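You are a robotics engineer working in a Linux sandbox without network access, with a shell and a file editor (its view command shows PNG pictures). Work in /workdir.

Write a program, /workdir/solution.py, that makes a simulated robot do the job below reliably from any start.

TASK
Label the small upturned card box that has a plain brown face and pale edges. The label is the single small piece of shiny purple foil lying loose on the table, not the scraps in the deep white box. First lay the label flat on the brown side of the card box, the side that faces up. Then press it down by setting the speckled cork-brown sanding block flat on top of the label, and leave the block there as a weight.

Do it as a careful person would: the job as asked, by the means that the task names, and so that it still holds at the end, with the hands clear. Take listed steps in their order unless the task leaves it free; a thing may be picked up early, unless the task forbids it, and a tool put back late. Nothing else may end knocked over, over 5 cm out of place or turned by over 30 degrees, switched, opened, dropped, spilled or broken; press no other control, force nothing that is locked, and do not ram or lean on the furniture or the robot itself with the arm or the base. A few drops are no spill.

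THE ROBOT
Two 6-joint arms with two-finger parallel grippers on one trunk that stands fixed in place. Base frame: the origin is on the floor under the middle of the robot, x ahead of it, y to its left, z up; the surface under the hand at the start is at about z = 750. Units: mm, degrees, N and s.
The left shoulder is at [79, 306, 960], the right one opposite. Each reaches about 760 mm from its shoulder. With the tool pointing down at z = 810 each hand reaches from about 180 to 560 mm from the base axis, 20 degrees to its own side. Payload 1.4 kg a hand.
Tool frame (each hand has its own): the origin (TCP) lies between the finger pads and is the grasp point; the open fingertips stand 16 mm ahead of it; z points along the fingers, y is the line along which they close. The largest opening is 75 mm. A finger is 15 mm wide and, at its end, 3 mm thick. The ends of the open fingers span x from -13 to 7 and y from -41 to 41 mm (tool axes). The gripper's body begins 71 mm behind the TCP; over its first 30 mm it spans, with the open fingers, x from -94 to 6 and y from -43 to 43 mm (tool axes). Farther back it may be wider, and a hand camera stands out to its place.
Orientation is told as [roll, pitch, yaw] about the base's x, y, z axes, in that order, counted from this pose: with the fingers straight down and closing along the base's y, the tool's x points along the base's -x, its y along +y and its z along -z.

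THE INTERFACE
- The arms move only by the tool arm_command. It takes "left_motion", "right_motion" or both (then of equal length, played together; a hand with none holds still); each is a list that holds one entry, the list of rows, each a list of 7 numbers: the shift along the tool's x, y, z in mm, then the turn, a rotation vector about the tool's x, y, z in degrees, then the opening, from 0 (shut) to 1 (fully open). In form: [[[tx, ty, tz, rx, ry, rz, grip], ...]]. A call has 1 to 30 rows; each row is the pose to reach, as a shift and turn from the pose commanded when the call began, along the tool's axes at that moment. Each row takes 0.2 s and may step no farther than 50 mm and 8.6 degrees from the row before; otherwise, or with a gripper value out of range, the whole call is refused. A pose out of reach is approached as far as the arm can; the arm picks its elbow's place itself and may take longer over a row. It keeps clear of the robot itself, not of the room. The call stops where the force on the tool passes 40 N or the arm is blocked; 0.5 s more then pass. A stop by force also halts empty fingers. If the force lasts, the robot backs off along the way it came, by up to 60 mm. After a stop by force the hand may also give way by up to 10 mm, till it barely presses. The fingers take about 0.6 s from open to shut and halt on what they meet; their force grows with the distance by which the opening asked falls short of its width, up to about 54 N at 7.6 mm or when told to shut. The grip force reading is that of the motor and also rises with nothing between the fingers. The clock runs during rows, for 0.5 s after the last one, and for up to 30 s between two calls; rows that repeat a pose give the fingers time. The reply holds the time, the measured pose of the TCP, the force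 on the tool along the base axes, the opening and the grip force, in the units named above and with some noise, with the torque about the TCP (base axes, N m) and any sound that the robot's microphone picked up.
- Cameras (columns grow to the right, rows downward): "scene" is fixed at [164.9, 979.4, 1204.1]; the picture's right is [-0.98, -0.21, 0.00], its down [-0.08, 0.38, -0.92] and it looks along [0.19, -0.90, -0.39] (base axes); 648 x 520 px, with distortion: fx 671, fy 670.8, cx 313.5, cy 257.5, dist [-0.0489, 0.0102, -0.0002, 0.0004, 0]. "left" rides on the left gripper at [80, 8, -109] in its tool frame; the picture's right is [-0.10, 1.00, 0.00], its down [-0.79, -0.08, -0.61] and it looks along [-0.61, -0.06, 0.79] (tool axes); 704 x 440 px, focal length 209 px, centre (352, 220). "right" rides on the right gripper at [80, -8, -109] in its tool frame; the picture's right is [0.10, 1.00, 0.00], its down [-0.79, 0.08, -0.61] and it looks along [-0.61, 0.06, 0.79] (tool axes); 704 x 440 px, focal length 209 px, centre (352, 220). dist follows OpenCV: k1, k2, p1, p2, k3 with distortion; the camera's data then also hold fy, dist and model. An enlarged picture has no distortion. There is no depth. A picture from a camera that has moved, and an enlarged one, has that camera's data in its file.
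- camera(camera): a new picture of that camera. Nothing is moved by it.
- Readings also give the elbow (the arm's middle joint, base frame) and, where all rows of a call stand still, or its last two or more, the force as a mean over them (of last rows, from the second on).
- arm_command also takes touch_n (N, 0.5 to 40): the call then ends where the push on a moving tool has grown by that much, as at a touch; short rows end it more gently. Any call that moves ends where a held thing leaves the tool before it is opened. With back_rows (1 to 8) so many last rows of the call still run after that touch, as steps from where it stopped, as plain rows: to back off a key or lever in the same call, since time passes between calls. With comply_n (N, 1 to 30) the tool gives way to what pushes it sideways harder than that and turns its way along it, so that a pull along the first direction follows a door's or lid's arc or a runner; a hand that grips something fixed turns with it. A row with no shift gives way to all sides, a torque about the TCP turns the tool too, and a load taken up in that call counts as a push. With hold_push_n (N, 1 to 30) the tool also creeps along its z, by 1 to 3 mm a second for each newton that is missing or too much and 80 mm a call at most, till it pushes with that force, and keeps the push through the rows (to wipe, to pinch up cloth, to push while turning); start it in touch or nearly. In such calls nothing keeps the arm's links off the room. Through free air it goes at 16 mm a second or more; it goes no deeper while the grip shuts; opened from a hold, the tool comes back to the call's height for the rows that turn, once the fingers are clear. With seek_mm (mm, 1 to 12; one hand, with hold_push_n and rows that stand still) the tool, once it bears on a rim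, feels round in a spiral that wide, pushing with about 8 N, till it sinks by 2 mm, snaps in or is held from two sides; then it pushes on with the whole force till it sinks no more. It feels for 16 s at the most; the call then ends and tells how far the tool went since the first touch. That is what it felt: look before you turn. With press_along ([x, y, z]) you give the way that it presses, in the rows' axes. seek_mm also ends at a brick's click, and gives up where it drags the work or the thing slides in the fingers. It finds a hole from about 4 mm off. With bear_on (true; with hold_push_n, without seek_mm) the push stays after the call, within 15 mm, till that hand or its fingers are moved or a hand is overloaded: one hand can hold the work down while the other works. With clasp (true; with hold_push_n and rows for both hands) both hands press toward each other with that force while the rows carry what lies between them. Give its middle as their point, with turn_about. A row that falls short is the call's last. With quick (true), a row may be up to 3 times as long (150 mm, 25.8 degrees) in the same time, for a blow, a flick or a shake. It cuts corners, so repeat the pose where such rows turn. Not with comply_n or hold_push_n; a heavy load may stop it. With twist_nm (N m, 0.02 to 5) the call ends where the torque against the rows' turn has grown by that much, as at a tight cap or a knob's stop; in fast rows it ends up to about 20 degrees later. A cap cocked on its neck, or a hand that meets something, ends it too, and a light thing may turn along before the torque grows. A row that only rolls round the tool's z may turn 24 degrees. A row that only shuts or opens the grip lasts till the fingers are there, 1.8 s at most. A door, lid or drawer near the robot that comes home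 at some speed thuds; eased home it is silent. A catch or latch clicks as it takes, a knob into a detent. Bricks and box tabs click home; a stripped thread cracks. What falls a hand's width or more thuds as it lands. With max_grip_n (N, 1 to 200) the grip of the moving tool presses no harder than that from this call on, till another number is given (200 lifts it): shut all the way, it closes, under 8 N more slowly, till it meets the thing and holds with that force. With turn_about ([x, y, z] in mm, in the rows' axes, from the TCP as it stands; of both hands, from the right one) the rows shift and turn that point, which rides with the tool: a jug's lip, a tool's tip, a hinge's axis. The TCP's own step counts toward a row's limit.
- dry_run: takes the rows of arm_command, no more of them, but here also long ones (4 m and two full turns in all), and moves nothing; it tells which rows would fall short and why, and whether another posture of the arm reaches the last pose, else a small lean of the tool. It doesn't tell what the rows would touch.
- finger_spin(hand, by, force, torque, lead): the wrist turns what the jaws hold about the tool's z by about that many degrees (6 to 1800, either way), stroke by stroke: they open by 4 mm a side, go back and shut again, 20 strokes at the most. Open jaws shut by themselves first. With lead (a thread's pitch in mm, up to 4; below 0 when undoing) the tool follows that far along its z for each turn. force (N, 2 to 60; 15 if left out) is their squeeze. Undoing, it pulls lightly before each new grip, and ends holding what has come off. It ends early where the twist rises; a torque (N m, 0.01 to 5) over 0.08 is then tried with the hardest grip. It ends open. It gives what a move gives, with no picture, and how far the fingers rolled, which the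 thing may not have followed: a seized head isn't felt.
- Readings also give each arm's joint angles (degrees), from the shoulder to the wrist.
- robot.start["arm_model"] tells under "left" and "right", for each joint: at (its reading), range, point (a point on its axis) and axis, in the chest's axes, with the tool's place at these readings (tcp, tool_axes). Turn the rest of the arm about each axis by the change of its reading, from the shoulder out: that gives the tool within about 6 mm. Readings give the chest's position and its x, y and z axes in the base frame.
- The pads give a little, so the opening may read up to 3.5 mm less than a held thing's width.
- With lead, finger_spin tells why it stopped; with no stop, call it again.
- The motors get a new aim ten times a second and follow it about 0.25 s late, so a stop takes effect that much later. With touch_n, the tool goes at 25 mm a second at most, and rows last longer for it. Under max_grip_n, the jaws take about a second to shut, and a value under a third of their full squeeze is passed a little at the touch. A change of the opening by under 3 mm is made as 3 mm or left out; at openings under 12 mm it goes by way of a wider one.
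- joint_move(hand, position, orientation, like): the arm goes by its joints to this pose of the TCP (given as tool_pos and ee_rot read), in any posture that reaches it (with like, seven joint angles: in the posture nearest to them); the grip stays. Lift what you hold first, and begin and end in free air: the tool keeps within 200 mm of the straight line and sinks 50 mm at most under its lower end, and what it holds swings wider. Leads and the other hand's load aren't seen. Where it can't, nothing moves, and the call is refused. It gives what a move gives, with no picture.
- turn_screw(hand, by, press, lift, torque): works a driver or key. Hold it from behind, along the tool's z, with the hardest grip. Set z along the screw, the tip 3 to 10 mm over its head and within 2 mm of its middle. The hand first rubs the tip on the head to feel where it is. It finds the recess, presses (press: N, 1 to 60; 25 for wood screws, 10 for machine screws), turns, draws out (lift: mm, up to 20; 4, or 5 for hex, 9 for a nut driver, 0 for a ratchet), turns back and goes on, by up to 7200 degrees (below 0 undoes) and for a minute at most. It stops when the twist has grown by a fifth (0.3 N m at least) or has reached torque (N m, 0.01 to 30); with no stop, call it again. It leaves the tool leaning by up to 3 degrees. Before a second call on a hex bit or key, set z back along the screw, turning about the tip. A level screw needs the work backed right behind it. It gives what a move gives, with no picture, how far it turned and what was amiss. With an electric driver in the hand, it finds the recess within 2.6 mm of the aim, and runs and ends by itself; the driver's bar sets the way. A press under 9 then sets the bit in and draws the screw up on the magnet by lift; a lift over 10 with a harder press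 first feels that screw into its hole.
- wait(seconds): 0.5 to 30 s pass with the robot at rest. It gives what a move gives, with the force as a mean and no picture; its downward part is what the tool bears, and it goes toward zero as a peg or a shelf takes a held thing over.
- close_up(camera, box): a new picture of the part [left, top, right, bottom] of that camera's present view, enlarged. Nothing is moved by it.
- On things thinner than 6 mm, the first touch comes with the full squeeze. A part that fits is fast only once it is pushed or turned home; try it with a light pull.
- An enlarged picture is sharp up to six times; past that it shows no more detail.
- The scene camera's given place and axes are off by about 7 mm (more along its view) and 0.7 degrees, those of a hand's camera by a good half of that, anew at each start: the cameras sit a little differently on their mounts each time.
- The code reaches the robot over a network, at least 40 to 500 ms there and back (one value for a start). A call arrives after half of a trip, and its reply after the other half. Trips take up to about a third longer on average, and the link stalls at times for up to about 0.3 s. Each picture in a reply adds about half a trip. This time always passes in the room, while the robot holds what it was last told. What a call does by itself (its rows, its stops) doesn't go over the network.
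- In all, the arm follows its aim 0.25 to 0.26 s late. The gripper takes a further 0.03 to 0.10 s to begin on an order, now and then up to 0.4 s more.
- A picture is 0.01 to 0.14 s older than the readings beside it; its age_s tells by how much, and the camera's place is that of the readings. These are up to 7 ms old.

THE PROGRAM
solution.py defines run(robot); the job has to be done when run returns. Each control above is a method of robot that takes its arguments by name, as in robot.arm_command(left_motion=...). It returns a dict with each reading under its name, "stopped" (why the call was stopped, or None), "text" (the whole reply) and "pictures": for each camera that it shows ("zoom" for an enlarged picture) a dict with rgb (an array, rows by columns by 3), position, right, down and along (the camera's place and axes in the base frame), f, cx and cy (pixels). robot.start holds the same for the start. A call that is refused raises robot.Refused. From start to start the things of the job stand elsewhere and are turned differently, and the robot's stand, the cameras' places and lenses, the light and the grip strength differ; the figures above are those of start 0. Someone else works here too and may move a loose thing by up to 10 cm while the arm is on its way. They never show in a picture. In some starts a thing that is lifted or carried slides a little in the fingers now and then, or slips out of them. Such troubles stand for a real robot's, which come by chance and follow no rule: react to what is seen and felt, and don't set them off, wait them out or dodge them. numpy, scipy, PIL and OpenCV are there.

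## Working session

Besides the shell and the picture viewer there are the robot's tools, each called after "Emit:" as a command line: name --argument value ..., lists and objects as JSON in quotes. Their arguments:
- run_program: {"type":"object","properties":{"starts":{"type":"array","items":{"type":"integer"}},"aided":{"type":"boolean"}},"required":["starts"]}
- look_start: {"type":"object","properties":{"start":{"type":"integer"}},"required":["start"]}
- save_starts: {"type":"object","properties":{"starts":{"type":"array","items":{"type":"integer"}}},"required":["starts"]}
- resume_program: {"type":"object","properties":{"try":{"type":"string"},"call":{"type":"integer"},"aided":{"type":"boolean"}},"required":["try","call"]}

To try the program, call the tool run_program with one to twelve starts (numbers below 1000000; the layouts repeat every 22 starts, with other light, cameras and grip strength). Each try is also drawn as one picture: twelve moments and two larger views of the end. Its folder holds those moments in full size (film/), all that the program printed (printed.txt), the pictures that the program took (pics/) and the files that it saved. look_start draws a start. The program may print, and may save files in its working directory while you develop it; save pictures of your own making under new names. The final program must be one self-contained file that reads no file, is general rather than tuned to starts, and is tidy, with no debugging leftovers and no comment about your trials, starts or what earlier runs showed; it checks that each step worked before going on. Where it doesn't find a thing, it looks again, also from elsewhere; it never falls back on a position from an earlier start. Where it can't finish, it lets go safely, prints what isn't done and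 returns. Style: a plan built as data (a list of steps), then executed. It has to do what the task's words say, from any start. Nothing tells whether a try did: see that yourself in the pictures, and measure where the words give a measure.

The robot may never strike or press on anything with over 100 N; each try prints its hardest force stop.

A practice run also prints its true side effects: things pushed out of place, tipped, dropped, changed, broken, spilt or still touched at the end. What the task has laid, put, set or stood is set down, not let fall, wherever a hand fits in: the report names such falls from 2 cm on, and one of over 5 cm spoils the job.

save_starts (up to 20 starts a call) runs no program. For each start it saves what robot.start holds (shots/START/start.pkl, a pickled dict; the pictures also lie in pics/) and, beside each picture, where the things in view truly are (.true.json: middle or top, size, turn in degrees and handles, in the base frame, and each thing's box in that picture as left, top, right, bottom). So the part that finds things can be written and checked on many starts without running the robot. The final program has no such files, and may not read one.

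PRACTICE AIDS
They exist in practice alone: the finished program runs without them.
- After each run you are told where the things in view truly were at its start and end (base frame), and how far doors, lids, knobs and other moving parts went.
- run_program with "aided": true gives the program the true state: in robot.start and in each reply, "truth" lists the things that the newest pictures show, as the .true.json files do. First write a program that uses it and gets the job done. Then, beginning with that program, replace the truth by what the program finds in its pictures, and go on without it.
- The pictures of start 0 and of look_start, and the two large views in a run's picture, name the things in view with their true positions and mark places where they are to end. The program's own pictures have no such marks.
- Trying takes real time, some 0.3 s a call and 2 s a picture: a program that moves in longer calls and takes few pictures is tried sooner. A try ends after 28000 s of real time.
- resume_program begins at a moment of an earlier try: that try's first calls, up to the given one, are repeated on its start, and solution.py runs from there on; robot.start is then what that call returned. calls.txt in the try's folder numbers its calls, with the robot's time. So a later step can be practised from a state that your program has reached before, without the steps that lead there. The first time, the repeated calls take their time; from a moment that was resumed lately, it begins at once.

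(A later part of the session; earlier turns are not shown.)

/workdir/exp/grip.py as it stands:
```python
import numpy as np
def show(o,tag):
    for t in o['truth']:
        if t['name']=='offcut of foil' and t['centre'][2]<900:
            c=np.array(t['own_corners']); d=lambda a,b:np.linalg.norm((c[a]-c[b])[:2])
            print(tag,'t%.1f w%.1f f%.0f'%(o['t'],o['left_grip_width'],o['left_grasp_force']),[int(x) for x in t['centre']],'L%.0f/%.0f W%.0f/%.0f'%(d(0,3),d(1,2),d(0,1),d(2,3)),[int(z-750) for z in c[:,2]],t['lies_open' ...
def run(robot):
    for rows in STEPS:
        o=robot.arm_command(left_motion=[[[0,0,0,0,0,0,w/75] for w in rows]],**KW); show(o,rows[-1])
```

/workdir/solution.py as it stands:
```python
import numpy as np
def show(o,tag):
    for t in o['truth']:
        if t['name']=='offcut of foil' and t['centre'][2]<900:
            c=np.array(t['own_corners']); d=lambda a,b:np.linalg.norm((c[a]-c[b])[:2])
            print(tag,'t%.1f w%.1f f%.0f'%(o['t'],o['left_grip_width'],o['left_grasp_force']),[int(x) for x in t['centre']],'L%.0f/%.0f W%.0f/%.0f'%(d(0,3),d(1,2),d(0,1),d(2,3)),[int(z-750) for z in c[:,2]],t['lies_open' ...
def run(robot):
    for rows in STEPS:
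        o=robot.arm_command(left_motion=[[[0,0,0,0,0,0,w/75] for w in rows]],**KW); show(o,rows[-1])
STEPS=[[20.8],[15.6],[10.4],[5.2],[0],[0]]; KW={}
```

Emit:
resume_program --try "054_start208" --call 12 --aided true

```text
start 208: the program ran to its end; ended at 28 s after 6 calls; force stops 0; side effects: foil piece is still touched; picture: runs/061_start208/film.png
truly, at the start (base frame, mm): offcut of foil middle [325.0, 205.0, 754.0], its own corners [[283.0, 211.0, 761.0], [306.0, 169.0, 754.0], [367.0, 200.0, 756.0], [342.0, 241.0, 760.0]], 100% lying open; upturned card box middle [387.0, 345.0, 784.0], turned -107.0 degrees; sanding block middle [343.0, 82.0, 765.0], turned 80.0 degrees; wooden box middle [319.0, 630.0, 846.0], turned 159.0 degrees; swivel lid middle [323.0, 646.0, 851.0], turned to -0.0 degrees (shut 0.0, open 135.0); free end of the tape middle [283.0, -178.0, 828.0], slid to 0.0 (shut 0.0, open 45.0); swivel lid middle [256.0, 662.0, 810.0], turned to -0.0 degrees (shut 0.0, open 135.0); swivel lid middle [498.0, 343.0, 780.0], turned to 128.7 degrees (shut 0.0, open 135.0); wooden box middle [257.0, 678.0, 809.0], turned 169.0 degrees; wooden box middle [360.0, 677.0, 823.0], turned -70.0 degrees; wooden pot middle [440.0, 188.0, 758.0], turned -50.0 degrees; tape roll middle [367.0, -176.0, 808.0], turned to 0.0 degrees (shut 0.0, open 360.0); swivel lid middle [447.0, 656.0, 866.0], turned to -0.0 degrees (shut 0.0, open 135.0); wooden box middle [447.0, 656.0, 849.0], turned -157.0 degrees; swivel lid middle [258.0, 696.0, 809.0], turned to 0.0 degrees (shut 0.0, open 135.0); red tape dispenser middle [355.0, -176.0, 798.0], turned -89.0 degrees
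truly, at the end (base frame, mm): offcut of foil middle [330.0, 210.0, 753.0], its own corners [[288.0, 211.0, 759.0], [317.0, 172.0, 754.0], [372.0, 212.0, 754.0], [338.0, 237.0, 753.0]], 100% lying open; upturned card box middle [387.0, 345.0, 784.0], turned -107.0 degrees; sanding block middle [343.0, 82.0, 765.0], turned 80.0 degrees; wooden pot middle [440.0, 188.0, 758.0], turned -50.0 degrees; wooden box middle [500.0, 255.0, 763.0], turned -86.0 degrees; wooden pot middle [498.0, 278.0, 761.0], turned -80.0 degrees; red gift box lid middle [336.0, -366.0, 783.0], turned -93.0 degrees; swivel lid middle [498.0, 343.0, 780.0], turned to 128.7 degrees (shut 0.0, open 135.0); free end of the tape middle [283.0, -178.0, 828.0], slid to 0.0 (shut 0.0, open 45.0); small patterned box middle [332.0, -247.0, 758.0], turned -92.0 degrees; tape roll middle [367.0, -176.0, 808.0], turned to 0.0 degrees (shut 0.0, open 360.0); ball of spoilt foil middle [499.0, -256.0, 910.0], turned 98.0 degrees; red tape dispenser middle [355.0, -176.0, 798.0], turned -89.0 degrees; lattice lid middle [365.0, -568.0, 784.0], turned to -0.0 degrees (shut 0.0, open 100.0); wooden pot lid middle [557.0, 12.0, 782.0], turned -108.0 degrees; lattice incense box middle [365.0, -568.0, 765.0], turned -5.0 degrees
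truly, parts that move: swivel lid turns from 0 (shut) to 135 (open) degrees: -0 at the start, -0 to -0 on the way, -0 at the end; free end of the tape slides from 0 (shut) to 45 (open) mm: 0 at the start, 0 to 0 on the way, 0 at the end; swivel lid turns from 0 (shut) to 135 (open) degrees: -0 at the start, -0 to -0 on the way, -0 at the end; swivel lid turns from 0 (shut) to 135 (open) degrees: 128.7 at the start, 128.7 to 128.7 on the way, 128.7 at the end; tape roll turns from 0 (shut) to 360 (open) degrees: 0 at the start, 0 to 0 on the way, 0 at the end; swivel lid turns from 0 (shut) to 135 (open) degrees: -0 at the start, -0 to -0 on the way, -0 at the end; swivel lid turns from 0 (shut) to 135 (open) degrees: 0 at the start, 0 to 0 on the way, 0 at the end; swivel lid turns from 0 (shut) to 135 (open) degrees: 128.7 at the start, 128.7 to 128.7 on the way, 128.7 at the end
20.8 t21.5 w20.3 f0 [325, 207, 753] L68/69 W49/48 [6, 5, 7, 4] 1.0
15.6 t22.3 w15.3 f1 [326, 208, 753] L65/68 W48/45 [6, 5, 8, 6] 1.0
10.4 t23.8 w9.9 f0 [326, 210, 753] L59/68 W48/41 [6, 5, 9, 6] 1.0
5.2 t25.7 w4.7 f0 [330, 209, 753] L57/69 W48/43 [9, 4, 4, 3] 1.0
0 t26.8 w1.3 f56 [330, 210, 753] L56/68 W49/42 [9, 4, 4, 3] 1.0
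0 t27.6 w1.3 f56 [330, 210, 753] L56/68 W49/42 [9, 4, 4, 3] 1.0
```

```bash
cd /workdir && (cat exp/grip.py; echo "STEPS=[[20.8,15.6,10.4,5.2],[0],[0]]; KW={}") > solution.py
```

```text
(no output)
```

Emit:
resume_program --try "054_start208" --call 12 --aided true

```text
start 208: the program ran to its end; ended at 24 s after 3 calls; force stops 0; side effects: foil piece is still touched; picture: runs/062_start208/film.png
truly, at the start (base frame, mm): offcut of foil middle [325.0, 205.0, 754.0], its own corners [[283.0, 211.0, 761.0], [306.0, 169.0, 754.0], [367.0, 200.0, 756.0], [342.0, 241.0, 760.0]], 100% lying open; upturned card box middle [387.0, 345.0, 784.0], turned -107.0 degrees; sanding block middle [343.0, 82.0, 765.0], turned 80.0 degrees; wooden box middle [319.0, 630.0, 846.0], turned 159.0 degrees; swivel lid middle [323.0, 646.0, 851.0], turned to -0.0 degrees (shut 0.0, open 135.0); free end of the tape middle [283.0, -178.0, 828.0], slid to 0.0 (shut 0.0, open 45.0); swivel lid middle [256.0, 662.0, 810.0], turned to -0.0 degrees (shut 0.0, open 135.0); swivel lid middle [498.0, 343.0, 780.0], turned to 128.7 degrees (shut 0.0, open 135.0); wooden box middle [257.0, 678.0, 809.0], turned 169.0 degrees; wooden box middle [360.0, 677.0, 823.0], turned -70.0 degrees; wooden pot middle [440.0, 188.0, 758.0], turned -50.0 degrees; tape roll middle [367.0, -176.0, 808.0], turned to 0.0 degrees (shut 0.0, open 360.0); swivel lid middle [447.0, 656.0, 866.0], turned to -0.0 degrees (shut 0.0, open 135.0); wooden box middle [447.0, 656.0, 849.0], turned -157.0 degrees; swivel lid middle [258.0, 696.0, 809.0], turned to 0.0 degrees (shut 0.0, open 135.0); red tape dispenser middle [355.0, -176.0, 798.0], turned -89.0 degrees
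truly, at the end (base frame, mm): offcut of foil middle [335.0, 223.0, 765.0], its own corners [[324.0, 244.0, 758.0], [332.0, 216.0, 789.0], [373.0, 221.0, 760.0], [339.0, 236.0, 751.0]], 49% lying open; upturned card box middle [387.0, 345.0, 784.0], turned -107.0 degrees; sanding block middle [343.0, 82.0, 765.0], turned 80.0 degrees; wooden pot middle [440.0, 188.0, 758.0], turned -50.0 degrees; wooden box middle [500.0, 255.0, 763.0], turned -86.0 degrees; wooden pot middle [498.0, 278.0, 761.0], turned -80.0 degrees; red gift box lid middle [336.0, -366.0, 783.0], turned -93.0 degrees; swivel lid middle [498.0, 343.0, 780.0], turned to 128.7 degrees (shut 0.0, open 135.0); free end of the tape middle [283.0, -178.0, 828.0], slid to 0.0 (shut 0.0, open 45.0); small patterned box middle [332.0, -247.0, 758.0], turned -92.0 degrees; tape roll middle [367.0, -176.0, 808.0], turned to 0.0 degrees (shut 0.0, open 360.0); ball of spoilt foil middle [499.0, -256.0, 910.0], turned 98.0 degrees; red tape dispenser middle [355.0, -176.0, 798.0], turned -89.0 degrees; lattice lid middle [365.0, -568.0, 784.0], turned to -0.0 degrees (shut 0.0, open 100.0); wooden pot lid middle [557.0, 12.0, 782.0], turned -108.0 degrees; lattice incense box middle [365.0, -568.0, 765.0], turned -5.0 degrees
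truly, parts that move: swivel lid turns from 0 (shut) to 135 (open) degrees: -0 at the start, -0 to -0 on the way, -0 at the end; free end of the tape slides from 0 (shut) to 45 (open) mm: 0 at the start, 0 to 0 on the way, 0 at the end; swivel lid turns from 0 (shut) to 135 (open) degrees: -0 at the start, -0 to -0 on the way, -0 at the end; swivel lid turns from 0 (shut) to 135 (open) degrees: 128.7 at the start, 128.7 to 128.7 on the way, 128.7 at the end; tape roll turns from 0 (shut) to 360 (open) degrees: 0 at the start, 0 to 0 on the way, 0 at the end; swivel lid turns from 0 (shut) to 135 (open) degrees: -0 at the start, -0 to -0 on the way, -0 at the end; swivel lid turns from 0 (shut) to 135 (open) degrees: 0 at the start, 0 to 0 on the way, 0 at the end; swivel lid turns from 0 (shut) to 135 (open) degrees: 128.7 at the start, 128.7 to 128.7 on the way, 128.7 at the end
5.2 t22.6 w4.9 f0 [335, 222, 765] L16/41 W31/38 [8, 38, 10, 1] 0.49
0 t23.6 w1.0 f56 [335, 223, 765] L17/41 W29/37 [8, 39, 10, 1] 0.49
0 t24.4 w1.0 f56 [335, 223, 765] L17/41 W29/37 [8, 39, 10, 1] 0.49
```

```bash
cd /workdir && ls && wc -l src/*.py && cat tools/build.sh && cat src/a_head.py && cat src/b_arm.py
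```

```text
__pycache__
exp
pics
runs
shots
solution.py
src
src_corner
src_v1
src_v2
src_v3
src_v4
src_v5
src_v6
start0
tools
view
  135 src/a_head.py
  322 src/b_arm.py
  343 src/c_vision.py
  549 src/d_job.py
 1349 total
#!/bin/sh
cd /workdir
cat src/a_head.py src/b_arm.py src/c_vision.py src/d_job.py > solution.py
[ "$1" = dev ] && cat tools/dev.py $2 >> solution.py
python3 -m py_compile solution.py && wc -l solution.py
"""Label the upturned card box with the purple foil and weigh the label down with the sanding block.

The left hand does the job. The right hand only brings a thing nearer if the left cannot reach it.
Lengths are in mm and angles in degrees, in the base frame unless said otherwise.
"""
from collections import namedtuple
from contextlib import contextmanager

import cv2
import numpy as np
from scipy.spatial.transform import Rotation

Thing = namedtuple("Thing", "name length width height")
Place = namedtuple("Place", "xy yaw z")  # middle, direction of the long side, height of what it lies on
Hold = namedtuple("Hold", "offset turn below")  # a thing's place as seen from the fingertips that hold it

BOX = Thing("card box", 120.0, 92.0, 69.0)
BLOCK = Thing("sanding block", 110.0, 62.0, 30.0)
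LABEL = Thing("label", 68.0, 48.0, 6.0)
PALE_EDGE = 2.0  # width of the rim round the box's brown face

TABLE_Z = 750.0
BOX_TOP = TABLE_Z + BOX.height
TRAVEL_Z = BOX_TOP + 45.0
WORK_AREA = np.array([[130.0, -420.0], [670.0, 660.0]])

OPEN, SHUT = 75.0, 0.4  # openings; with the foil between them the fingers stay wider than SHUT
TIP_AHEAD = 16.0  # from the TCP to the ends of the fingers


class Setback(Exception):
    """A step did not have the effect that it should have had."""


# ---------------------------------------------------------------- geometry

def rotation(vector):
    return Rotation.from_rotvec(vector, degrees=True).as_matrix()


def rotation_vector(matrix):
    return Rotation.from_matrix(matrix).as_rotvec(degrees=True)


def spin(angle):
    return rotation([0.0, 0.0, angle])


def pointing_down(yaw, pitch=0.0, roll=0.0):
    """Tool axes. The camera looks along `yaw`; a pitch swings the fingers that way, a roll lifts the left one."""
    return spin(yaw) @ rotation([roll, 0.0, 0.0]) @ rotation([0.0, -pitch, 0.0]) @ np.diag([-1.0, 1.0, -1.0])


def axes_of(picture):
    return Rotation.from_matrix(np.column_stack([picture[key] for key in ("right", "down", "along")])).as_matrix()


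def direction(angle):
    return np.array([np.cos(np.radians(angle)), np.sin(np.radians(angle))])


def bearing(vector):
    return np.degrees(np.arctan2(vector[1], vector[0]))


def wrap(angle, period=360.0):
    return (angle + period / 2) % period - period / 2


def distance(a, b):
    return float(np.linalg.norm(np.subtract(a, b)))


def rectangle(place, length, width, height=0.0):
    """Corners of a level rectangle that lies `height` above a place."""
    along, across = direction(place.yaw) * length / 2, direction(place.yaw + 90) * width / 2
    return np.array([[*(place.xy + i * along + j * across), place.z + height]
                     for i, j in ((1, 1), (-1, 1), (-1, -1), (1, -1))])


def cuboid(thing, place):
    return np.vstack([rectangle(place, thing.length, thing.width, h) for h in (thing.height, 0.0)])


def offset_in(place, xy):
    """Points as seen from a place: along and across its long side."""
    return (np.asarray(xy) - place.xy) @ spin(place.yaw)[:2, :2]


def moved(place, offset, turn=0.0):
    """The place that lies at this offset from another, in the other's own axes."""
    return Place(place.xy + spin(place.yaw)[:2, :2] @ offset, place.yaw + turn, place.z)


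def carried(place, before, after):
    """Where a thing is once the rectangle on which it lies has gone from one place to another."""
    after = Place(after.xy, before.yaw + wrap(after.yaw - before.yaw, 180), place.z)
    return moved(after, offset_in(before, place.xy), place.yaw - before.yaw)


def held_place(hand, hold):
    return moved(hand, hold.offset, hold.turn)._replace(z=hand.z - hold.below)


def hand_place(place, hold, near_yaw):
    """Where the fingertips are when they hold a thing at this place; of the two yaws, the nearer one."""
    yaw = near_yaw + wrap(place.yaw - hold.turn - near_yaw, 180)
    return moved(Place(place.xy, yaw, place.z + hold.below), np.negative(hold.offset))


def hold_of(hand, place):
    return Hold(offset_in(hand, place.xy), place.yaw - hand.yaw, hand.z - place.z)


def above(place, height=0.0):
    return np.array([*place.xy, place.z + height])


def hull(points):
    return points[cv2.convexHull(points.astype(np.float32), returnPoints=False)[:, 0]]


def beyond(polygon, points):
    """Signed distance of each point from each side of a convex polygon, positive outside."""
    sides = np.roll(polygon, -1, axis=0) - polygon
    normals = sides[:, ::-1] * [1, -1] / np.linalg.norm(sides, axis=1)[:, None]
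    normals *= np.sign(((polygon - polygon.mean(axis=0)) * normals).sum(axis=1))[:, None]
    return points @ normals.T - (polygon * normals).sum(axis=1)


def gap(one, other):
    """Room between two convex polygons; negative where they overlap."""
    return max(beyond(one, other).min(axis=0).max(), beyond(other, one).min(axis=0).max())


# ---------------------------------------------------------------- arms

class Linkage:
    """Forward and inverse kinematics of one arm, up to the point between its fingertips."""

    # kept from each joint's ends: an almost straight elbow follows its rows badly, and the wrist may be misread
    MARGINS = np.array([[3.0, -3.0], [3.0, -3.0], [39.0, -18.0], [2.0, -7.0], [3.0, -3.0], [4.0, -4.0]])

    def __init__(self, model, chest):
        self.used = [i for i, (low, high) in enumerate(model["range"]) if high > low]
        self.home = np.array(model["at"])[self.used]
        self.range = np.array(model["range"])[self.used] + self.MARGINS
        self.points = np.array(model["point"])[self.used] + chest
        axes = np.array(model["axis"])[self.used]
        self.axes = axes / np.linalg.norm(axes, axis=1)[:, None]
        self.tool = Rotation.from_matrix(np.transpose(model["tool_axes"])).as_matrix()
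        self.tip = np.array(model["tcp"]) + chest + TIP_AHEAD * self.tool[:, 2]
        self.foot = self.points[0, :2]

    def _chain(self, joints):
        turn, shift, axes, points = np.eye(3), np.zeros(3), [], []
        for axis, point, own in zip(self.axes, self.points, rotation(self.axes * (joints - self.home)[:, None])):
            axes.append(turn @ axis)
            points.append(turn @ point + shift)
            turn, shift = turn @ own, shift + turn @ (point - own @ point)
        return turn @ self.tip + shift, turn @ self.tool, np.array(axes), np.array(points)

    def pose(self, joints):
        return self._chain(joints)[:2]

    def heading(self, joints):
        """Bearing of the upright plane in which the arm bends."""
        return joints[0] * self.axes[0, 2]

    def solve(self, position, axes, seed):
        """Joint angles for a pose, or None if the arm has none."""
        joints = np.array(seed, float)
        for _ in range(40):
            at, facing, joint_axes, points = self._chain(joints)
            error = np.r_[position - at, rotation_vector(axes @ facing.T)]
            if np.abs(error).max() < 1e-3:
                return wrap(joints)
            jacobian = np.vstack([np.radians(np.cross(joint_axes, at - points)).T, joint_axes.T])
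            step = np.linalg.lstsq(jacobian, error, rcond=None)[0]
            joints += step * min(1.0, 25.0 / np.abs(step).max())
        return None

    def allows(self, joints):
        return joints is not None and bool(((joints > self.range[:, 0]) & (joints < self.range[:, 1])).all())


# How far a hand's bias may change between two pictures: mostly, at worst, and as it seems when its load slides.
DRIFT, JUMP, SLIDING = (0.3, 0.3, 1.2), (1.0, 1.0, 4.0), (3.0, 3.0, 15.0)


class Calibration:
    """How a hand and its camera truly lie against the readings, learnt from the hand's own pictures."""

    def __init__(self, picture, position, axes):
        self.bias = np.zeros(3)  # lean about the arm's heading, lean across it, height
        self.spread = np.diag([3.0, 3.5, 5.0]) ** 2
        self.twist, self.twist_spread = 0.0, 4.0 ** 2  # turn about the vertical
        self.sightings = {}
        self.nominal_mount = axes.T @ (picture["position"] - position)
        self.mount_shifts = []
        self.camera_axes = axes.T @ axes_of(picture)

    @property
    def mount(self):
        return self.nominal_mount + (np.median(self.mount_shifts, axis=0) if self.mount_shifts else 0.0)

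    def error(self, heading, bias=None):
        """Shift, and turn about the fingertips, that lead from a read pose to the true one."""
        bias = self.bias if bias is None else bias
        return np.array([0.0, 0.0, bias[2]]), spin(self.twist) @ rotation(spin(heading) @ [bias[0], bias[1], 0.0])

    def learn_height(self, read_z, true_z):
        gain = self.spread[:, 2] / (self.spread[2, 2] + DRIFT[2] ** 2)
        self.bias = self.bias + gain * (true_z - read_z - self.bias[2])
        self.spread = self.spread - np.outer(gain, self.spread[2])
        self.bias[2] = true_z - read_z

    def learn_twist(self, thing, hand_xy, place):
        """A thing that stays put must seem to move against the hand; any angle between the two is the twist."""
        seen = spin(-self.twist)[:2, :2] @ (place.xy - hand_xy)
        now = hand_xy, seen, place.yaw - self.twist
        before = self.sightings.setdefault(thing, now)
        moved, seemed = hand_xy - before[0], before[1] - seen
        span = np.linalg.norm(moved)
        if span < 50 and abs(np.linalg.norm(seemed) - span) < 8:
            return
        self.sightings[thing] = now
        if abs(np.linalg.norm(seemed) - span) < 5 + 0.04 * span and abs(wrap(now[2] - before[2], 180)) < 3:
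            noise = np.degrees(4.0 / span) ** 2 + 1.0
            surprise = wrap(bearing(moved) - bearing(seemed) - self.twist)
            if surprise ** 2 < 9 * (self.twist_spread + noise):
                gain = self.twist_spread / (self.twist_spread + noise)
                self.twist += gain * surprise
                self.twist_spread *= 1 - gain


class Arm:
    """One arm with its fingers pointing down. Its poses are the calibrated ones of the point between the tips."""

    FAST, CARRY, SLOW, CREEP = 36.0, 22.0, 10.0, 5.0  # largest step of a row
    NEAREST = 205.0  # least x of the fingertips
    FRICTION = np.array([0.2, 0.7, 0.42, 0.32, 0.15, 0.32])  # how far a joint trails its aim
    SAG = np.array([0.0, -0.1, 0.1, -0.1, 0.0, -0.05])
    STIFFNESS = 350.0  # push of the soft arm for each mm that it is held up, times its reach
    LEVEL = -0.6  # roll at which the two fingertips bear about alike

    def __init__(self, robot, side):
        self.robot, self.side = robot, side
        self.linkage = Linkage(robot.start["arm_model"][side], np.array(robot.start["chest position"]))
        self._take(robot.start)
        self.aim = self.joints.copy()
        self.opening, self.pitch, self.roll = OPEN, 0.0, self.LEVEL
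        self.roll_step = 0.0
        self.grasp = None  # how it holds its load
        self.white = None
        self.calibration = Calibration(robot.start["pictures"][side], *self.linkage.pose(self.joints))

    def _read(self, position, axes, coarse):
        fine = self.linkage.solve(position, axes, coarse)
        self.joints = coarse if fine is None else fine

    def _take(self, reply):
        axes = Rotation.from_euler("xyz", reply[f"{self.side}_ee_rot"], degrees=True).as_matrix() @ pointing_down(0)
        self._read(reply[f"{self.side}_tool_pos"] + TIP_AHEAD * axes[:, 2], axes,
                   np.array(reply[f"{self.side}_joint angles"])[self.linkage.used])
        self.width = reply[f"{self.side}_grip_width"]

    def pose(self, joints=None, bias=None):
        joints = self.joints if joints is None else joints
        position, axes = self.linkage.pose(joints)
        shift, turn = self.calibration.error(self.linkage.heading(joints), bias)
        return position + shift, turn @ axes

    @property
    def position(self):
        return self.pose()[0]

    @property
    def yaw(self):
        position, axes = self.pose()
        return self._unwound(position, bearing(axes[:, 1]) - 90)

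    @property
    def place(self):
        return Place(self.position[:2], self.yaw, self.position[2])

    @property
    def load(self):
        return self.grasp and self.grasp.thing

    @property
    def hold(self):
        return self.grasp and self.grasp.hold

    @property
    def travel_z(self):
        """Height at which the hand and its load pass over the box and what lies on it."""
        return TRAVEL_Z + (0.0 if self.load is None else self.hold.below + self.grasp.droop)

    def heading(self, position):
        return bearing(position[:2] - self.linkage.foot)

    def _unwound(self, position, yaw):
        """The yaw as the wrist reaches it, counted on from the arm's heading."""
        return self.heading(position) + wrap(yaw - self.heading(position))

    def _solve(self, position, axes, seed):
        for _ in range(2):
            if seed is not None:
                shift, turn = self.calibration.error(self.linkage.heading(seed))
                seed = self.linkage.solve(position - shift, turn.T @ axes, seed)
        return seed

    def reaches(self, position, yaw, pitch=None):
        """Whether the arm has this pose, with the hand and its camera clear of the robot's own stand."""
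        ahead, aside = direction(yaw)
        if position[0] < self.NEAREST + 25 * abs(aside) + 70 * max(0.0, -ahead):
            return False
        axes = pointing_down(yaw, self.pitch if pitch is None else pitch)
        return self.linkage.allows(self._solve(np.array(position, float), axes, self.linkage.home))

    def within_reach(self, position, yaw):
        """The position, drawn toward the middle of the arm's range as far as it has to be."""
        middle = np.r_[self.linkage.foot + [250.0, 0.0], min(position[2], self.travel_z)]
        for point in np.linspace(position, middle, 2 + int(distance(position, middle) / 10)):
            if self.reaches(point, yaw):
                return point
        raise Setback(f"the {self.side} arm cannot get near {np.round(position)}")

    def _play(self, aims, openings):
        """Send joint aims as rows of tool poses."""
        for first in range(0, len(aims), 30):
            position, axes = self.linkage.pose(self.aim)
            rows = []
            for aim, opening in zip(aims[first:first + 30], openings[first:first + 30]):
                to, facing = self.linkage.pose(aim)
                shift = to - position - TIP_AHEAD * (facing - axes)[:, 2]
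                rows.append(np.r_[axes.T @ shift, rotation_vector(axes.T @ facing), opening / OPEN].tolist())
            reply = self.robot.arm_command(**{f"{self.side}_motion": [rows]})
            self._take(reply)
            self.aim, self.opening = aim, opening
            if reply["stopped"]:
                self.aim = self.joints.copy()
                raise Setback(f"the {self.side} arm was stopped: {reply['stopped']}")
            if "out of reach" in reply["text"]:
                self.aim = min(aims, key=lambda aim: distance(aim, self.joints))
                raise Setback(f"the {self.side} arm fell short of a pose")

    def move(self, position, yaw=None, pace=FAST):
        """Go in a straight line, leading each joint by as much as it trails; tell the joint angles of the goal."""
        goal, (start, axes), start_yaw = np.array(position, float), self.pose(), self.yaw
        turn = 0.0 if yaw is None else self._unwound(goal, yaw) - start_yaw
        lean = rotation_vector(axes @ pointing_down(start_yaw, self.pitch, self.roll).T)
        swing = abs(turn) + np.linalg.norm(lean)
        count = int(np.ceil(1.5 * max(distance(start, goal) / pace, swing / min(6.5, pace / 4), 1.0)))
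        lead = np.clip(self.aim - self.joints - self.SAG, -1.6 * self.FRICTION, 1.6 * self.FRICTION)
        joints, anchor, slack = self.joints, self.joints, self.joints + self.SAG + lead
        aims = list(np.linspace(self.aim, slack, 1 + int(np.abs(slack - self.aim).max() / 2.5))[1:])
        for share in np.linspace(0, 1, count + 1)[1:]:
            share = share * share * (3 - 2 * share)
            facing = rotation((1 - share) * lean) @ pointing_down(start_yaw + share * turn, self.pitch, self.roll)
            joints = self._solve(start + share * (goal - start), facing, joints)
            if joints is None:
                raise Setback(f"the {self.side} arm cannot reach {np.round(goal)}")
            way = np.sign(joints - anchor) * (np.abs(joints - anchor) > 0.06)
            lead = np.where(way != 0, way * np.maximum(self.FRICTION, way * lead * (count < 5)), lead)
            anchor = np.where(way != 0, joints, anchor)
            aims.append(joints + self.SAG + lead)
        self._play(aims + aims[-1:], [self.opening] * (len(aims) + 1))
        return joints

    def _fly(self, position, yaw, pace):
        """Move through free air, where a large error can only mean that the robot's aim is not the one kept here."""
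        joints = self.move(self.within_reach(position, yaw), yaw, pace)
        (goal, facing), (at, axes) = self.pose(joints), self.pose()
        if distance(at, goal) > 6 or np.linalg.norm(rotation_vector(axes @ facing.T)) > 2:
            self.aim = self.aim + self.joints - joints

    def rise(self):
        here = self.place
        if here.z < self.travel_z - 6:
            self._fly([*here.xy, self.travel_z], here.yaw, self.CARRY)

    def travel(self, position, yaw, upright=False):
        """Rise, then go as near as the arm can to a position at the height of travel or over it."""
        self.rise()
        if upright and self.load is None:
            self.pitch = 0.0
        self._fly([*position[:2], max(position[2], self.travel_z)], yaw, self.CARRY if self.load else self.FAST)

    def settle(self, position, yaw, pace=SLOW):
        """Move, then correct if the readings are well off."""
        self.move(position, yaw, pace)
        for _ in range(2):
            if distance(self.position, position) > 4:
                self.move(position, yaw, self.SLOW)

    def touch_lightly(self, hand, search=14.0, step=1.5):
        """Sink at a place in small steps until the tips no longer keep up, which has to be near its height."""
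        self.move(above(hand, search), hand.yaw, self.CREEP)
        lead, lags = self.aim - self.joints, [0.0]
        position, axes = self.pose()
        for depth in np.arange(step, 2 * search, step):
            joints = self._solve(position - [0.0, 0.0, depth], axes, self.joints)
            self._play([joints + lead], [self.opening])
            lags.append(self.position[2] - (position[2] - depth))
            steps, rise = (3, 2.0) if depth < search - 4 else (2, 0.75)  # high up it takes more to be sure
            if lags[-1] - min(lags[-1 - steps:]) > rise * step:
                return
        raise Setback(f"the {self.side} hand did not touch down at the height of {hand.z:.0f}")

    def depth_for(self, hand, push):
        """How far below a surface the tips have to aim in order to push on it with about so many newtons."""
        return max(4.0, push * distance(hand.xy, self.linkage.foot) / self.STIFFNESS)

    def bear_down(self, hand, push, search=12.0):
        """Sink at a place until the tips stay so far above their aim that they push as hard as asked."""
        lag = self.depth_for(hand, push)
        for depth in np.arange(lag, lag + search, 2.5):
            self.move(above(hand, -depth), hand.yaw, self.CREEP)
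            if self.position[2] > hand.z + search:
                break
            if self.position[2] - (hand.z - depth) > lag:
                return
            hand = hand._replace(xy=self.position[:2])  # a sideways pull would tilt the hand
        raise Setback(f"the {self.side} hand did not come to bear at the height of {hand.z:.0f}")

    def ease(self, finger):
        """From the next move on, bear less on the left (1) or right (-1) finger; by less if it was the other last."""
        self.roll_step = finger * (0.3 if finger * self.roll_step < -0.1 else 0.55)
        self.roll = np.clip(self.roll + self.roll_step, -3.0, 2.0)

    @contextmanager
    def bearing_on(self, finger):
        """For a while, bear the harder on the left (1) or right (-1) finger."""
        roll, self.roll = self.roll, self.LEVEL - 0.8 * finger
        try:
            yield
        finally:
            self.roll = roll

    def grip(self, *openings):
        """Take the fingers through these openings, one after the other."""
        self._play([self.aim] * (len(openings) + 1), [*openings, openings[-1]])

    def let_go(self, *openings):
        self.grasp = None
        self.grip(*openings)

    def look(self):
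        """A picture of the hand's camera, whose place also tells where the arm has come to rest."""
        picture = self.robot.camera(camera=self.side)["pictures"][self.side]
        axes = axes_of(picture) @ self.calibration.camera_axes.T
        self._read(picture["position"] - axes @ self.calibration.nominal_mount, axes, self.joints)
        return View(self, picture)
```

```bash
cd /workdir && cat src/c_vision.py
```

```text
# ---------------------------------------------------------------- seeing

def grown(mask, radius):
    disc = cv2.getStructuringElement(cv2.MORPH_ELLIPSE, (2 * radius + 1, 2 * radius + 1))
    return cv2.dilate(mask.astype(np.uint8), disc) > 0


def shrunk(mask, radius):
    return ~grown(~mask, radius)


def table_grid(cell):
    """Points all over the work area, as rows along x and columns along y."""
    return np.stack(np.meshgrid(*(np.arange(*span, cell) for span in WORK_AREA.T), indexing="ij"), axis=-1)


class View:
    """A picture of a hand's camera, sorted into colours, with the geometry to measure in it."""

    FINGERTIP = (6.5, 1.9, -0.5)  # the corner that the camera sees: tool x, y beyond the opening, z

    def __init__(self, arm, picture):
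        self.arm, self.joints = arm, arm.joints
        self.focal, self.centre = picture["f"], np.array([picture["cx"], picture["cy"]])
        self.shape = picture["rgb"].shape[:2]
        rgb = cv2.GaussianBlur(picture["rgb"].astype(np.float32), (0, 0), 0.8) + 2
        rgb /= self._white(rgb)
        red, green, blue = np.log(rgb).transpose(2, 0, 1)
        self.brightness = rgb.max(axis=2)
        self.purple = (red - green > 0.3) & (blue - green > 0.3) & (self.brightness > 0.1)
        self.brown = ((red - blue > 0.45) & (red - green > 0.19) & (red - green < 0.52) & (green - blue > 0.12)
                      & (green - blue < 0.75) & (self.brightness > 0.3))
        self.pale = (np.abs(red - blue) < 0.45) & (self.brightness > 0.38) & ~self.purple
        self.cloth = self.pale & (np.abs(red - blue) < 0.22) & (np.abs(red - green) < 0.12)
        self.dark = (self.brightness <= 0.38) & (np.abs(red - blue) < 0.45) & ~self.purple
        grain = cv2.medianBlur(cv2.cornerMinEigenVal(red, 7), 5)
        self.speckled = self.brown & (grain > 0.018 ** 2) & ~grown(self.purple, 7)
        self.hidden = self.dark.copy()
        if arm.load is None and arm.width > OPEN - 2:
            self._learn_mount()

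    def hide(self, thing, place):
        """Leave out of account the part of the picture that a thing covers."""
        self.hidden |= grown(self.region(cuboid(thing, place)), 8)

    def _white(self, rgb):
        """Colour of the tablecloth, against which all other colours are judged."""
        samples = self.sample(rgb, table_grid(10.0), TABLE_Z).reshape(-1, 3)
        samples = samples[samples.min(axis=1) > np.maximum(25, 0.5 * samples.max(axis=1))]
        if len(samples) > 60:  # of what is not gaudy, the cloth has the most blue
            tint = np.log(samples[:, :2] / samples[:, 1:])
            cast = np.median(tint[samples[:, 2] >= np.percentile(samples[:, 2], 80)], axis=0)
            off = np.abs(tint - cast).max(axis=1)
            samples = samples[off <= max(0.12, off.min())]
            self.arm.white = np.median(samples[samples[:, 1] > 0.65 * np.percentile(samples[:, 1], 95)], axis=0)
        return np.percentile(rgb, 85, axis=(0, 1)) if self.arm.white is None else self.arm.white

    def camera(self, bias=None):
        position, axes = self.arm.pose(self.joints, bias)
        return position + axes @ self.arm.calibration.mount, axes @ self.arm.calibration.camera_axes

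    def project(self, points, bias=None):
        origin, axes = self.camera(bias)
        local = (np.asarray(points) - origin) @ axes
        return self.centre + self.focal * local[..., :2] / np.maximum(local[..., 2:], 1.0)

    def on_level(self, pixels, z):
        """Where the lines of sight through these pixels meet a level plane."""
        origin, axes = self.camera()
        rays = np.c_[(pixels - self.centre) / self.focal, np.ones(len(pixels))] @ axes.T
        return origin[:2] + rays[:, :2] * (z - origin[2]) / np.minimum(rays[:, 2:], -1e-3)

    def sample(self, image, grid, z):
        """The image as a map from above, of a level plane; 0 where the picture does not show it."""
        pixels = self.project(np.dstack([grid, np.full(grid.shape[:2], z)])).astype(np.float32)
        return cv2.remap(image.astype(np.float32), np.clip(pixels, -9, 9999), None, cv2.INTER_LINEAR)

    def region(self, points):
        """Mask of what a convex body with these corners covers."""
        mask = np.zeros(self.shape, np.uint8)
        cv2.fillConvexPoly(mask, np.int32(np.round(np.clip(hull(self.project(points)), -9999, 9999))), 1)
        return mask > 0

    def _learn_mount(self):
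        """Find how the camera sits on the hand from where it sees the two fingertips."""
        calibration, equations, values = self.arm.calibration, [], []
        right, down, along = calibration.camera_axes.T
        for side in (-1, 1):
            x, outward, z = self.FINGERTIP
            tip = np.array([x, side * (self.arm.width / 2 + outward), z]) - calibration.nominal_mount
            pixel = self._fingertip(self.centre + self.focal * np.array([tip @ right, tip @ down]) / (tip @ along))
            if pixel is None:
                return
            for axis, slope in zip((right, down), (pixel - self.centre) / self.focal):
                equations.append(axis - slope * along)
                values.append(equations[-1] @ tip)
        shift = np.linalg.lstsq(np.array(equations), np.array(values), rcond=None)[0]
        if np.linalg.norm(shift) < 15 and np.abs(np.array(equations) @ shift - values).max() < 0.8:
            calibration.mount_shifts.append(shift)

    def _fingertip(self, near, reach=26, zoom=4):
        """The point of the dark finger that rises into a window round `near`, if it stands out clearly."""
        left, top = np.int32(near) - reach
        window = np.s_[top:top + 2 * reach, left:left + 2 * reach]
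        light = cv2.resize(np.where(self.purple, 1.0, self.brightness)[window], None, fx=zoom, fy=zoom,
                           interpolation=cv2.INTER_CUBIC)
        level = 0.5 * (np.percentile(light[-8 * zoom:], 8) + np.percentile(light, 60))
        labels = cv2.connectedComponents((light < level).astype(np.uint8), connectivity=4)[1]
        rising = labels[-1][labels[-1] > 0]
        if level < 0.3 or not len(rising):
            return None
        rows, columns = np.nonzero(labels == np.bincount(rising).argmax())
        end, neck = columns[rows < rows.min() + 2 * zoom], columns[rows < rows.min() + 9 * zoom]
        if not 2 * zoom < rows.min() < (2 * reach - 10) * zoom or np.ptp(end) > 8 * zoom or np.ptp(neck) > 17 * zoom:
            return None
        return np.array([left, top]) + (np.array([end.mean(), rows.min() - 0.5]) + 0.5) / zoom - 0.5


def outline_points(thing, place):
    """Corners of the part of a thing that shows as one brown patch."""
    if thing is BOX:
        return rectangle(place, BOX.length - 2 * PALE_EDGE, BOX.width - 2 * PALE_EDGE, BOX.height)
    return cuboid(thing, place)


def likely_places(view, thing, patch, z, count=5, cell=4.0):
    """Places where a map from above shows a patch of the size of the thing's top."""
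    grid = table_grid(cell)
    votes = np.where(patch | view.purple & (thing is BOX), 1.0, -1.0)
    seen = view.sample(np.where(view.hidden, 0.0, votes), grid, z + thing.height)
    span = np.arange(-88.0, 89.0, cell)
    around = np.stack(np.meshgrid(span, span, indexing="ij"), axis=-1)
    yaws, scores = np.arange(0.0, 180.0, 7.5), []
    for yaw in yaws:
        out = (np.abs(offset_in(Place(0.0, yaw, z), around)) - [thing.length / 2, thing.width / 2]).max(axis=-1)
        inside, ring = out < -2, (out > 2) & (out < 14)
        kernel = inside / inside.sum() - 0.7 * ring / ring.sum()
        scores.append(cv2.filter2D(seen, -1, kernel, borderType=cv2.BORDER_CONSTANT))
    best, best_yaw = np.max(scores, axis=0), yaws[np.argmax(scores, axis=0)]
    camera = view.camera()[0]
    best[np.linalg.norm(grid - camera[:2], axis=-1) > 3 * (camera[2] - z - thing.height)] = 0  # seen too aslant
    for _ in range(count):
        index = np.unravel_index(best.argmax(), best.shape)
        if best[index] < 0.5:
            return
        yield Place(grid[index], best_yaw[index], z)
        best[np.linalg.norm(grid - grid[index], axis=-1) < 45] = 0


Fit = namedtuple("Fit", "place bias spread support doubt")


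def fit_outline(view, thing, patch, edge, guess, play):
    """Fit the thing's outline, and with it the hand's bias, to the edge of the patch found at `guess`.

    `play` is how far the bias may have changed since it was learnt: lean about and across the heading, height.
    `support` is the share of the outline that lies on that edge, `doubt` the share in plain view that does not.
    """
    calibration = view.arm.calibration
    labels = cv2.connectedComponents(patch.astype(np.uint8), connectivity=4)[1]
    covered = np.bincount(labels[view.region(outline_points(thing, guess)) & patch], minlength=1)
    if covered.max() < 150:
        return None
    patch = np.isin(labels, np.flatnonzero(covered > 0.15 * covered.max()))
    contours = cv2.findContours(patch.astype(np.uint8), cv2.RETR_EXTERNAL, cv2.CHAIN_APPROX_NONE)[0]
    points = np.vstack(contours)[:, 0]
    points = points[edge[points[:, 1], points[:, 0]]].astype(float)
    origin, axes = view.camera()
    per_mm = view.focal / max(40.0, ([*guess.xy, guess.z + thing.height] - origin) @ axes[:, 2])

    def outline(state):
        return hull(view.project(outline_points(thing, Place(state[:2], state[2], guess.z)), state[3:]))

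    def misfit(state, chosen):
        return beyond(outline(state), chosen).max(axis=1) + 0.45

    start = np.r_[guess.xy, guess.yaw, calibration.bias]
    prior = np.diag([30.0 ** -2, 30.0 ** -2, 20.0 ** -2, 0, 0, 0])
    prior[3:, 3:] = np.linalg.inv(calibration.spread + np.diag(play) ** 2)
    state, noise = start.copy(), 0.35 if thing is BOX else 1.2 if guess.z == TABLE_Z else 3.5
    for gate in (14, 11, 8, 6, 4, 3, 2, 1.5, 1.5):
        gate = max(gate * per_mm, 2.0, min(3 * noise, 5.0))
        chosen = points[np.abs(misfit(state, points)) < gate]
        if len(chosen) < 30:
            return None
        errors = misfit(state, chosen)
        slopes = np.column_stack([(misfit(state + 0.01 * unit, chosen) - errors) / 0.01 for unit in np.eye(6)])
        weights = 16 / (len(chosen) * max(noise, gate / 6) ** 2) / (1 + (3 * errors / gate) ** 2)
        information = slopes.T @ (weights[:, None] * slopes) + prior
        state = state - np.linalg.solve(information, slopes.T @ (weights * errors) + prior @ (state - start))

    place, corners = Place(state[:2], state[2], guess.z), outline(state)
    if np.abs(corners).max() > 3000:
        return None
    rim = np.vstack([np.linspace(a, b, int(distance(a, b) / 2) + 2)
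                     for a, b in zip(corners, np.roll(corners, -1, axis=0))])
    on_edge = np.linalg.norm(rim[:, None] - chosen, axis=-1).min(axis=1) < 2 + noise + 0.5 * per_mm
    pixels = np.clip(np.int32(np.round(rim)), 0, np.subtract(view.shape[::-1], 1))
    in_view = ~blind_spots(view)[pixels[:, 1], pixels[:, 0]]
    inside = np.zeros(view.shape, np.uint8)
    cv2.fillConvexPoly(inside, np.int32(corners), 1)
    inside = shrunk(inside > 0, 3) & ~grown(view.hidden | view.purple, 3)
    if not inside.any() or thing is BLOCK and view.speckled[inside].mean() < 0.2:
        return None
    unfilled = 1 - patch[inside].mean()
    return Fit(place, state[3:], np.linalg.inv(information)[3:, 3:], on_edge.mean(),
               max((in_view & ~on_edge).mean(), unfilled))


def blind_spots(view):
    """Where an outline cannot be judged: beside what is hidden or purple, and at the picture's border."""
    blind = grown(view.hidden | view.purple, 3)
    blind[:3] = blind[-3:] = blind[:, :3] = blind[:, -3:] = True
    return blind


def fit_solid(view, thing, z, expected=None):
    """The best fit of the box or the block, or None. Where it is expected, a smaller part of its outline will do."""
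    if z > TABLE_Z:  # only its speckle tells the block from the brown face under it
        patch, edge = shrunk(grown(view.speckled, 2), 2), ~blind_spots(view)
    else:
        patch, edge = view.brown, grown(view.pale, 3) & ~blind_spots(view)
    patch = grown(shrunk(patch & ~view.hidden, 1), 1)
    plays = [SLIDING] if thing is view.arm.load else [DRIFT, JUMP]
    fit = expected and expected.z == z and fit_outline(view, thing, patch, edge, expected, plays[0])
    if fit and fit.support > 0.3 and fit.doubt < 0.25 * fit.support:
        return fit
    guesses = list(likely_places(view, thing, patch, z))
    for play in plays:
        fits = [fit_outline(view, thing, patch, edge, guess, play) for guess in guesses]
        fits = [fit for fit in fits if fit and fit.support > 0.6 and fit.doubt < 0.25]
        if fits:
            return max(fits, key=lambda fit: fit.support - fit.doubt)
    return None


def find_solid(view, thing, expected=None):
    """The place of the box or the block on the table, or None. The hand's calibration learns from it."""
    fit = fit_solid(view, thing, TABLE_Z, expected)
    if fit is None:
        return None
    calibration, hand_xy = view.arm.calibration, view.arm.pose(view.joints)[0][:2]
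    calibration.bias, calibration.spread = fit.bias, fit.spread
    twist = calibration.twist
    if fit.support > 0.6:
        calibration.learn_twist(thing, hand_xy, fit.place)
    twist = calibration.twist - twist
    return Place(hand_xy + spin(twist)[:2, :2] @ (fit.place.xy - hand_xy), fit.place.yaw + twist, fit.place.z)


def lies_on(box, xy, margin=0.0):
    return bool((np.abs(offset_in(box, xy)) < [BOX.length / 2 - margin, BOX.width / 2 - margin]).all())


def find_block_on(view, box, expected=None):
    """The place of the block if it stands on the box, or None."""
    if (view.speckled & ~view.hidden & view.region(outline_points(BOX, box))).sum() < 400:
        return None
    fit = fit_solid(view, BLOCK, BOX_TOP, expected)
    return fit.place if fit and lies_on(box, fit.place.xy) else None


Sheet = namedtuple("Sheet", "place length width outline openness")  # openness: the share of its area that it covers


def purple_patches(view):
    """Outlines of the purple patches that lie by themselves in full view; scraps among other foils do not."""
    purple = view.purple & ~view.hidden
    count, labels = cv2.connectedComponents(grown(purple, 3).astype(np.uint8))
    at_border = np.r_[labels[0], labels[-1], labels[:, 0], labels[:, -1]]
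    for index in np.setdiff1d(np.flatnonzero(np.bincount(labels[purple], minlength=count) >= 30), at_border):
        patch = (labels == index) & purple
        ring = grown(patch, 9) & ~grown(patch, 4) & ~view.hidden & ~purple
        if ring.any() and (view.pale | view.brown)[ring].mean() > 0.8:
            yield hull(np.argwhere(patch)[:, ::-1]).astype(float)


def sheet_on(view, pixels, z):
    """The sheet that has this outline in the picture, if it lies at the height z."""
    outline = hull(view.on_level(pixels, z + LABEL.height)).astype(np.float32)
    middle, sides, yaw = cv2.minAreaRect(outline)
    place = Place(np.array(middle), yaw + (90 if sides[1] > sides[0] else 0), z)
    return Sheet(place, max(sides), min(sides), outline, cv2.contourArea(outline) / (LABEL.length * LABEL.width))


def find_label(view, box, expected=None):
    """The purple sheet on the box or on the table, or None. Folds of the cloth may part it into several patches."""
    patches, sheets = list(purple_patches(view)), []
    for pixels in patches:
        z = BOX_TOP if box and lies_on(box, sheet_on(view, pixels, BOX_TOP).place.xy) else TABLE_Z
        for other in patches:
            if sheet_on(view, np.vstack([pixels, other]), z).length < 1.2 * LABEL.length:
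                pixels = np.vstack([pixels, other])
        sheet = sheet_on(view, pixels, z)
        in_area = (np.clip(sheet.place.xy, *WORK_AREA) == sheet.place.xy).all()
        if in_area and sheet.width > 0.35 * LABEL.width and 0.5 < sheet.length / LABEL.length < 1.5:
            sheets.append(sheet)
    sheet = max(sheets, key=lambda sheet: sheet.openness, default=None)
    if sheet and expected and sheet.length < 0.85 * LABEL.length:  # so creased that either side may be the long one
        if abs(wrap(sheet.place.yaw - expected.yaw, 180)) > 45:
            return sheet._replace(place=moved(sheet.place, (0.0, 0.0), 90.0), length=sheet.width, width=sheet.length)
    return sheet


def foil_beside(view, block, cell=2.0):
    """The place of the foil that shows round the block on the box, or None if there is next to none."""
    grid = table_grid(cell)
    foil = grid[(view.sample(view.purple, grid, BOX_TOP) > 0.5) & (np.linalg.norm(grid - block.xy, axis=-1) < 130)]
    return block._replace(xy=foil.mean(axis=0)) if len(foil) * cell ** 2 > 0.1 * LABEL.length * LABEL.width else None


def label_offset(view):
    """The middle of the foil round the fingertips, as seen from them, or None if there is none."""
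    hand = view.arm.place
    near = view.region(cuboid(LABEL._replace(length=100.0, width=110.0), hand))
    pixels = np.argwhere(view.purple & near)[:, ::-1]
    if len(pixels) < 100:
        return None
    extent = offset_in(hand, sheet_on(view, hull(pixels).astype(float), hand.z).outline)
    return (extent.min(axis=0) + extent.max(axis=0)) / 2


def label_hold(view):
    """How the label lies between the fingertips, or None if it is not there."""
    arm, offset = view.arm, label_offset(view)
    if offset is None or arm.width < SHUT:
        return None
    return arm.hold if arm.grasp.droop else arm.hold._replace(offset=offset)


def block_hold(view):
    """How the block lies in the fingers, or None if they are empty."""
    arm = view.arm
    if abs(arm.width - (BLOCK.width - 2)) > 5:
        return None
    expected = held_place(arm.place, arm.hold)
    fit = fit_solid(view, BLOCK, expected.z, expected)
    if fit is None or distance(fit.place.xy, expected.xy) > 30:
        return arm.hold
    slid = fit.bias[2] - arm.calibration.bias[2]
    return arm.hold._replace(offset=(offset_in(arm.place, fit.place.xy)[0], 0.0), below=arm.hold.below + slid)
```

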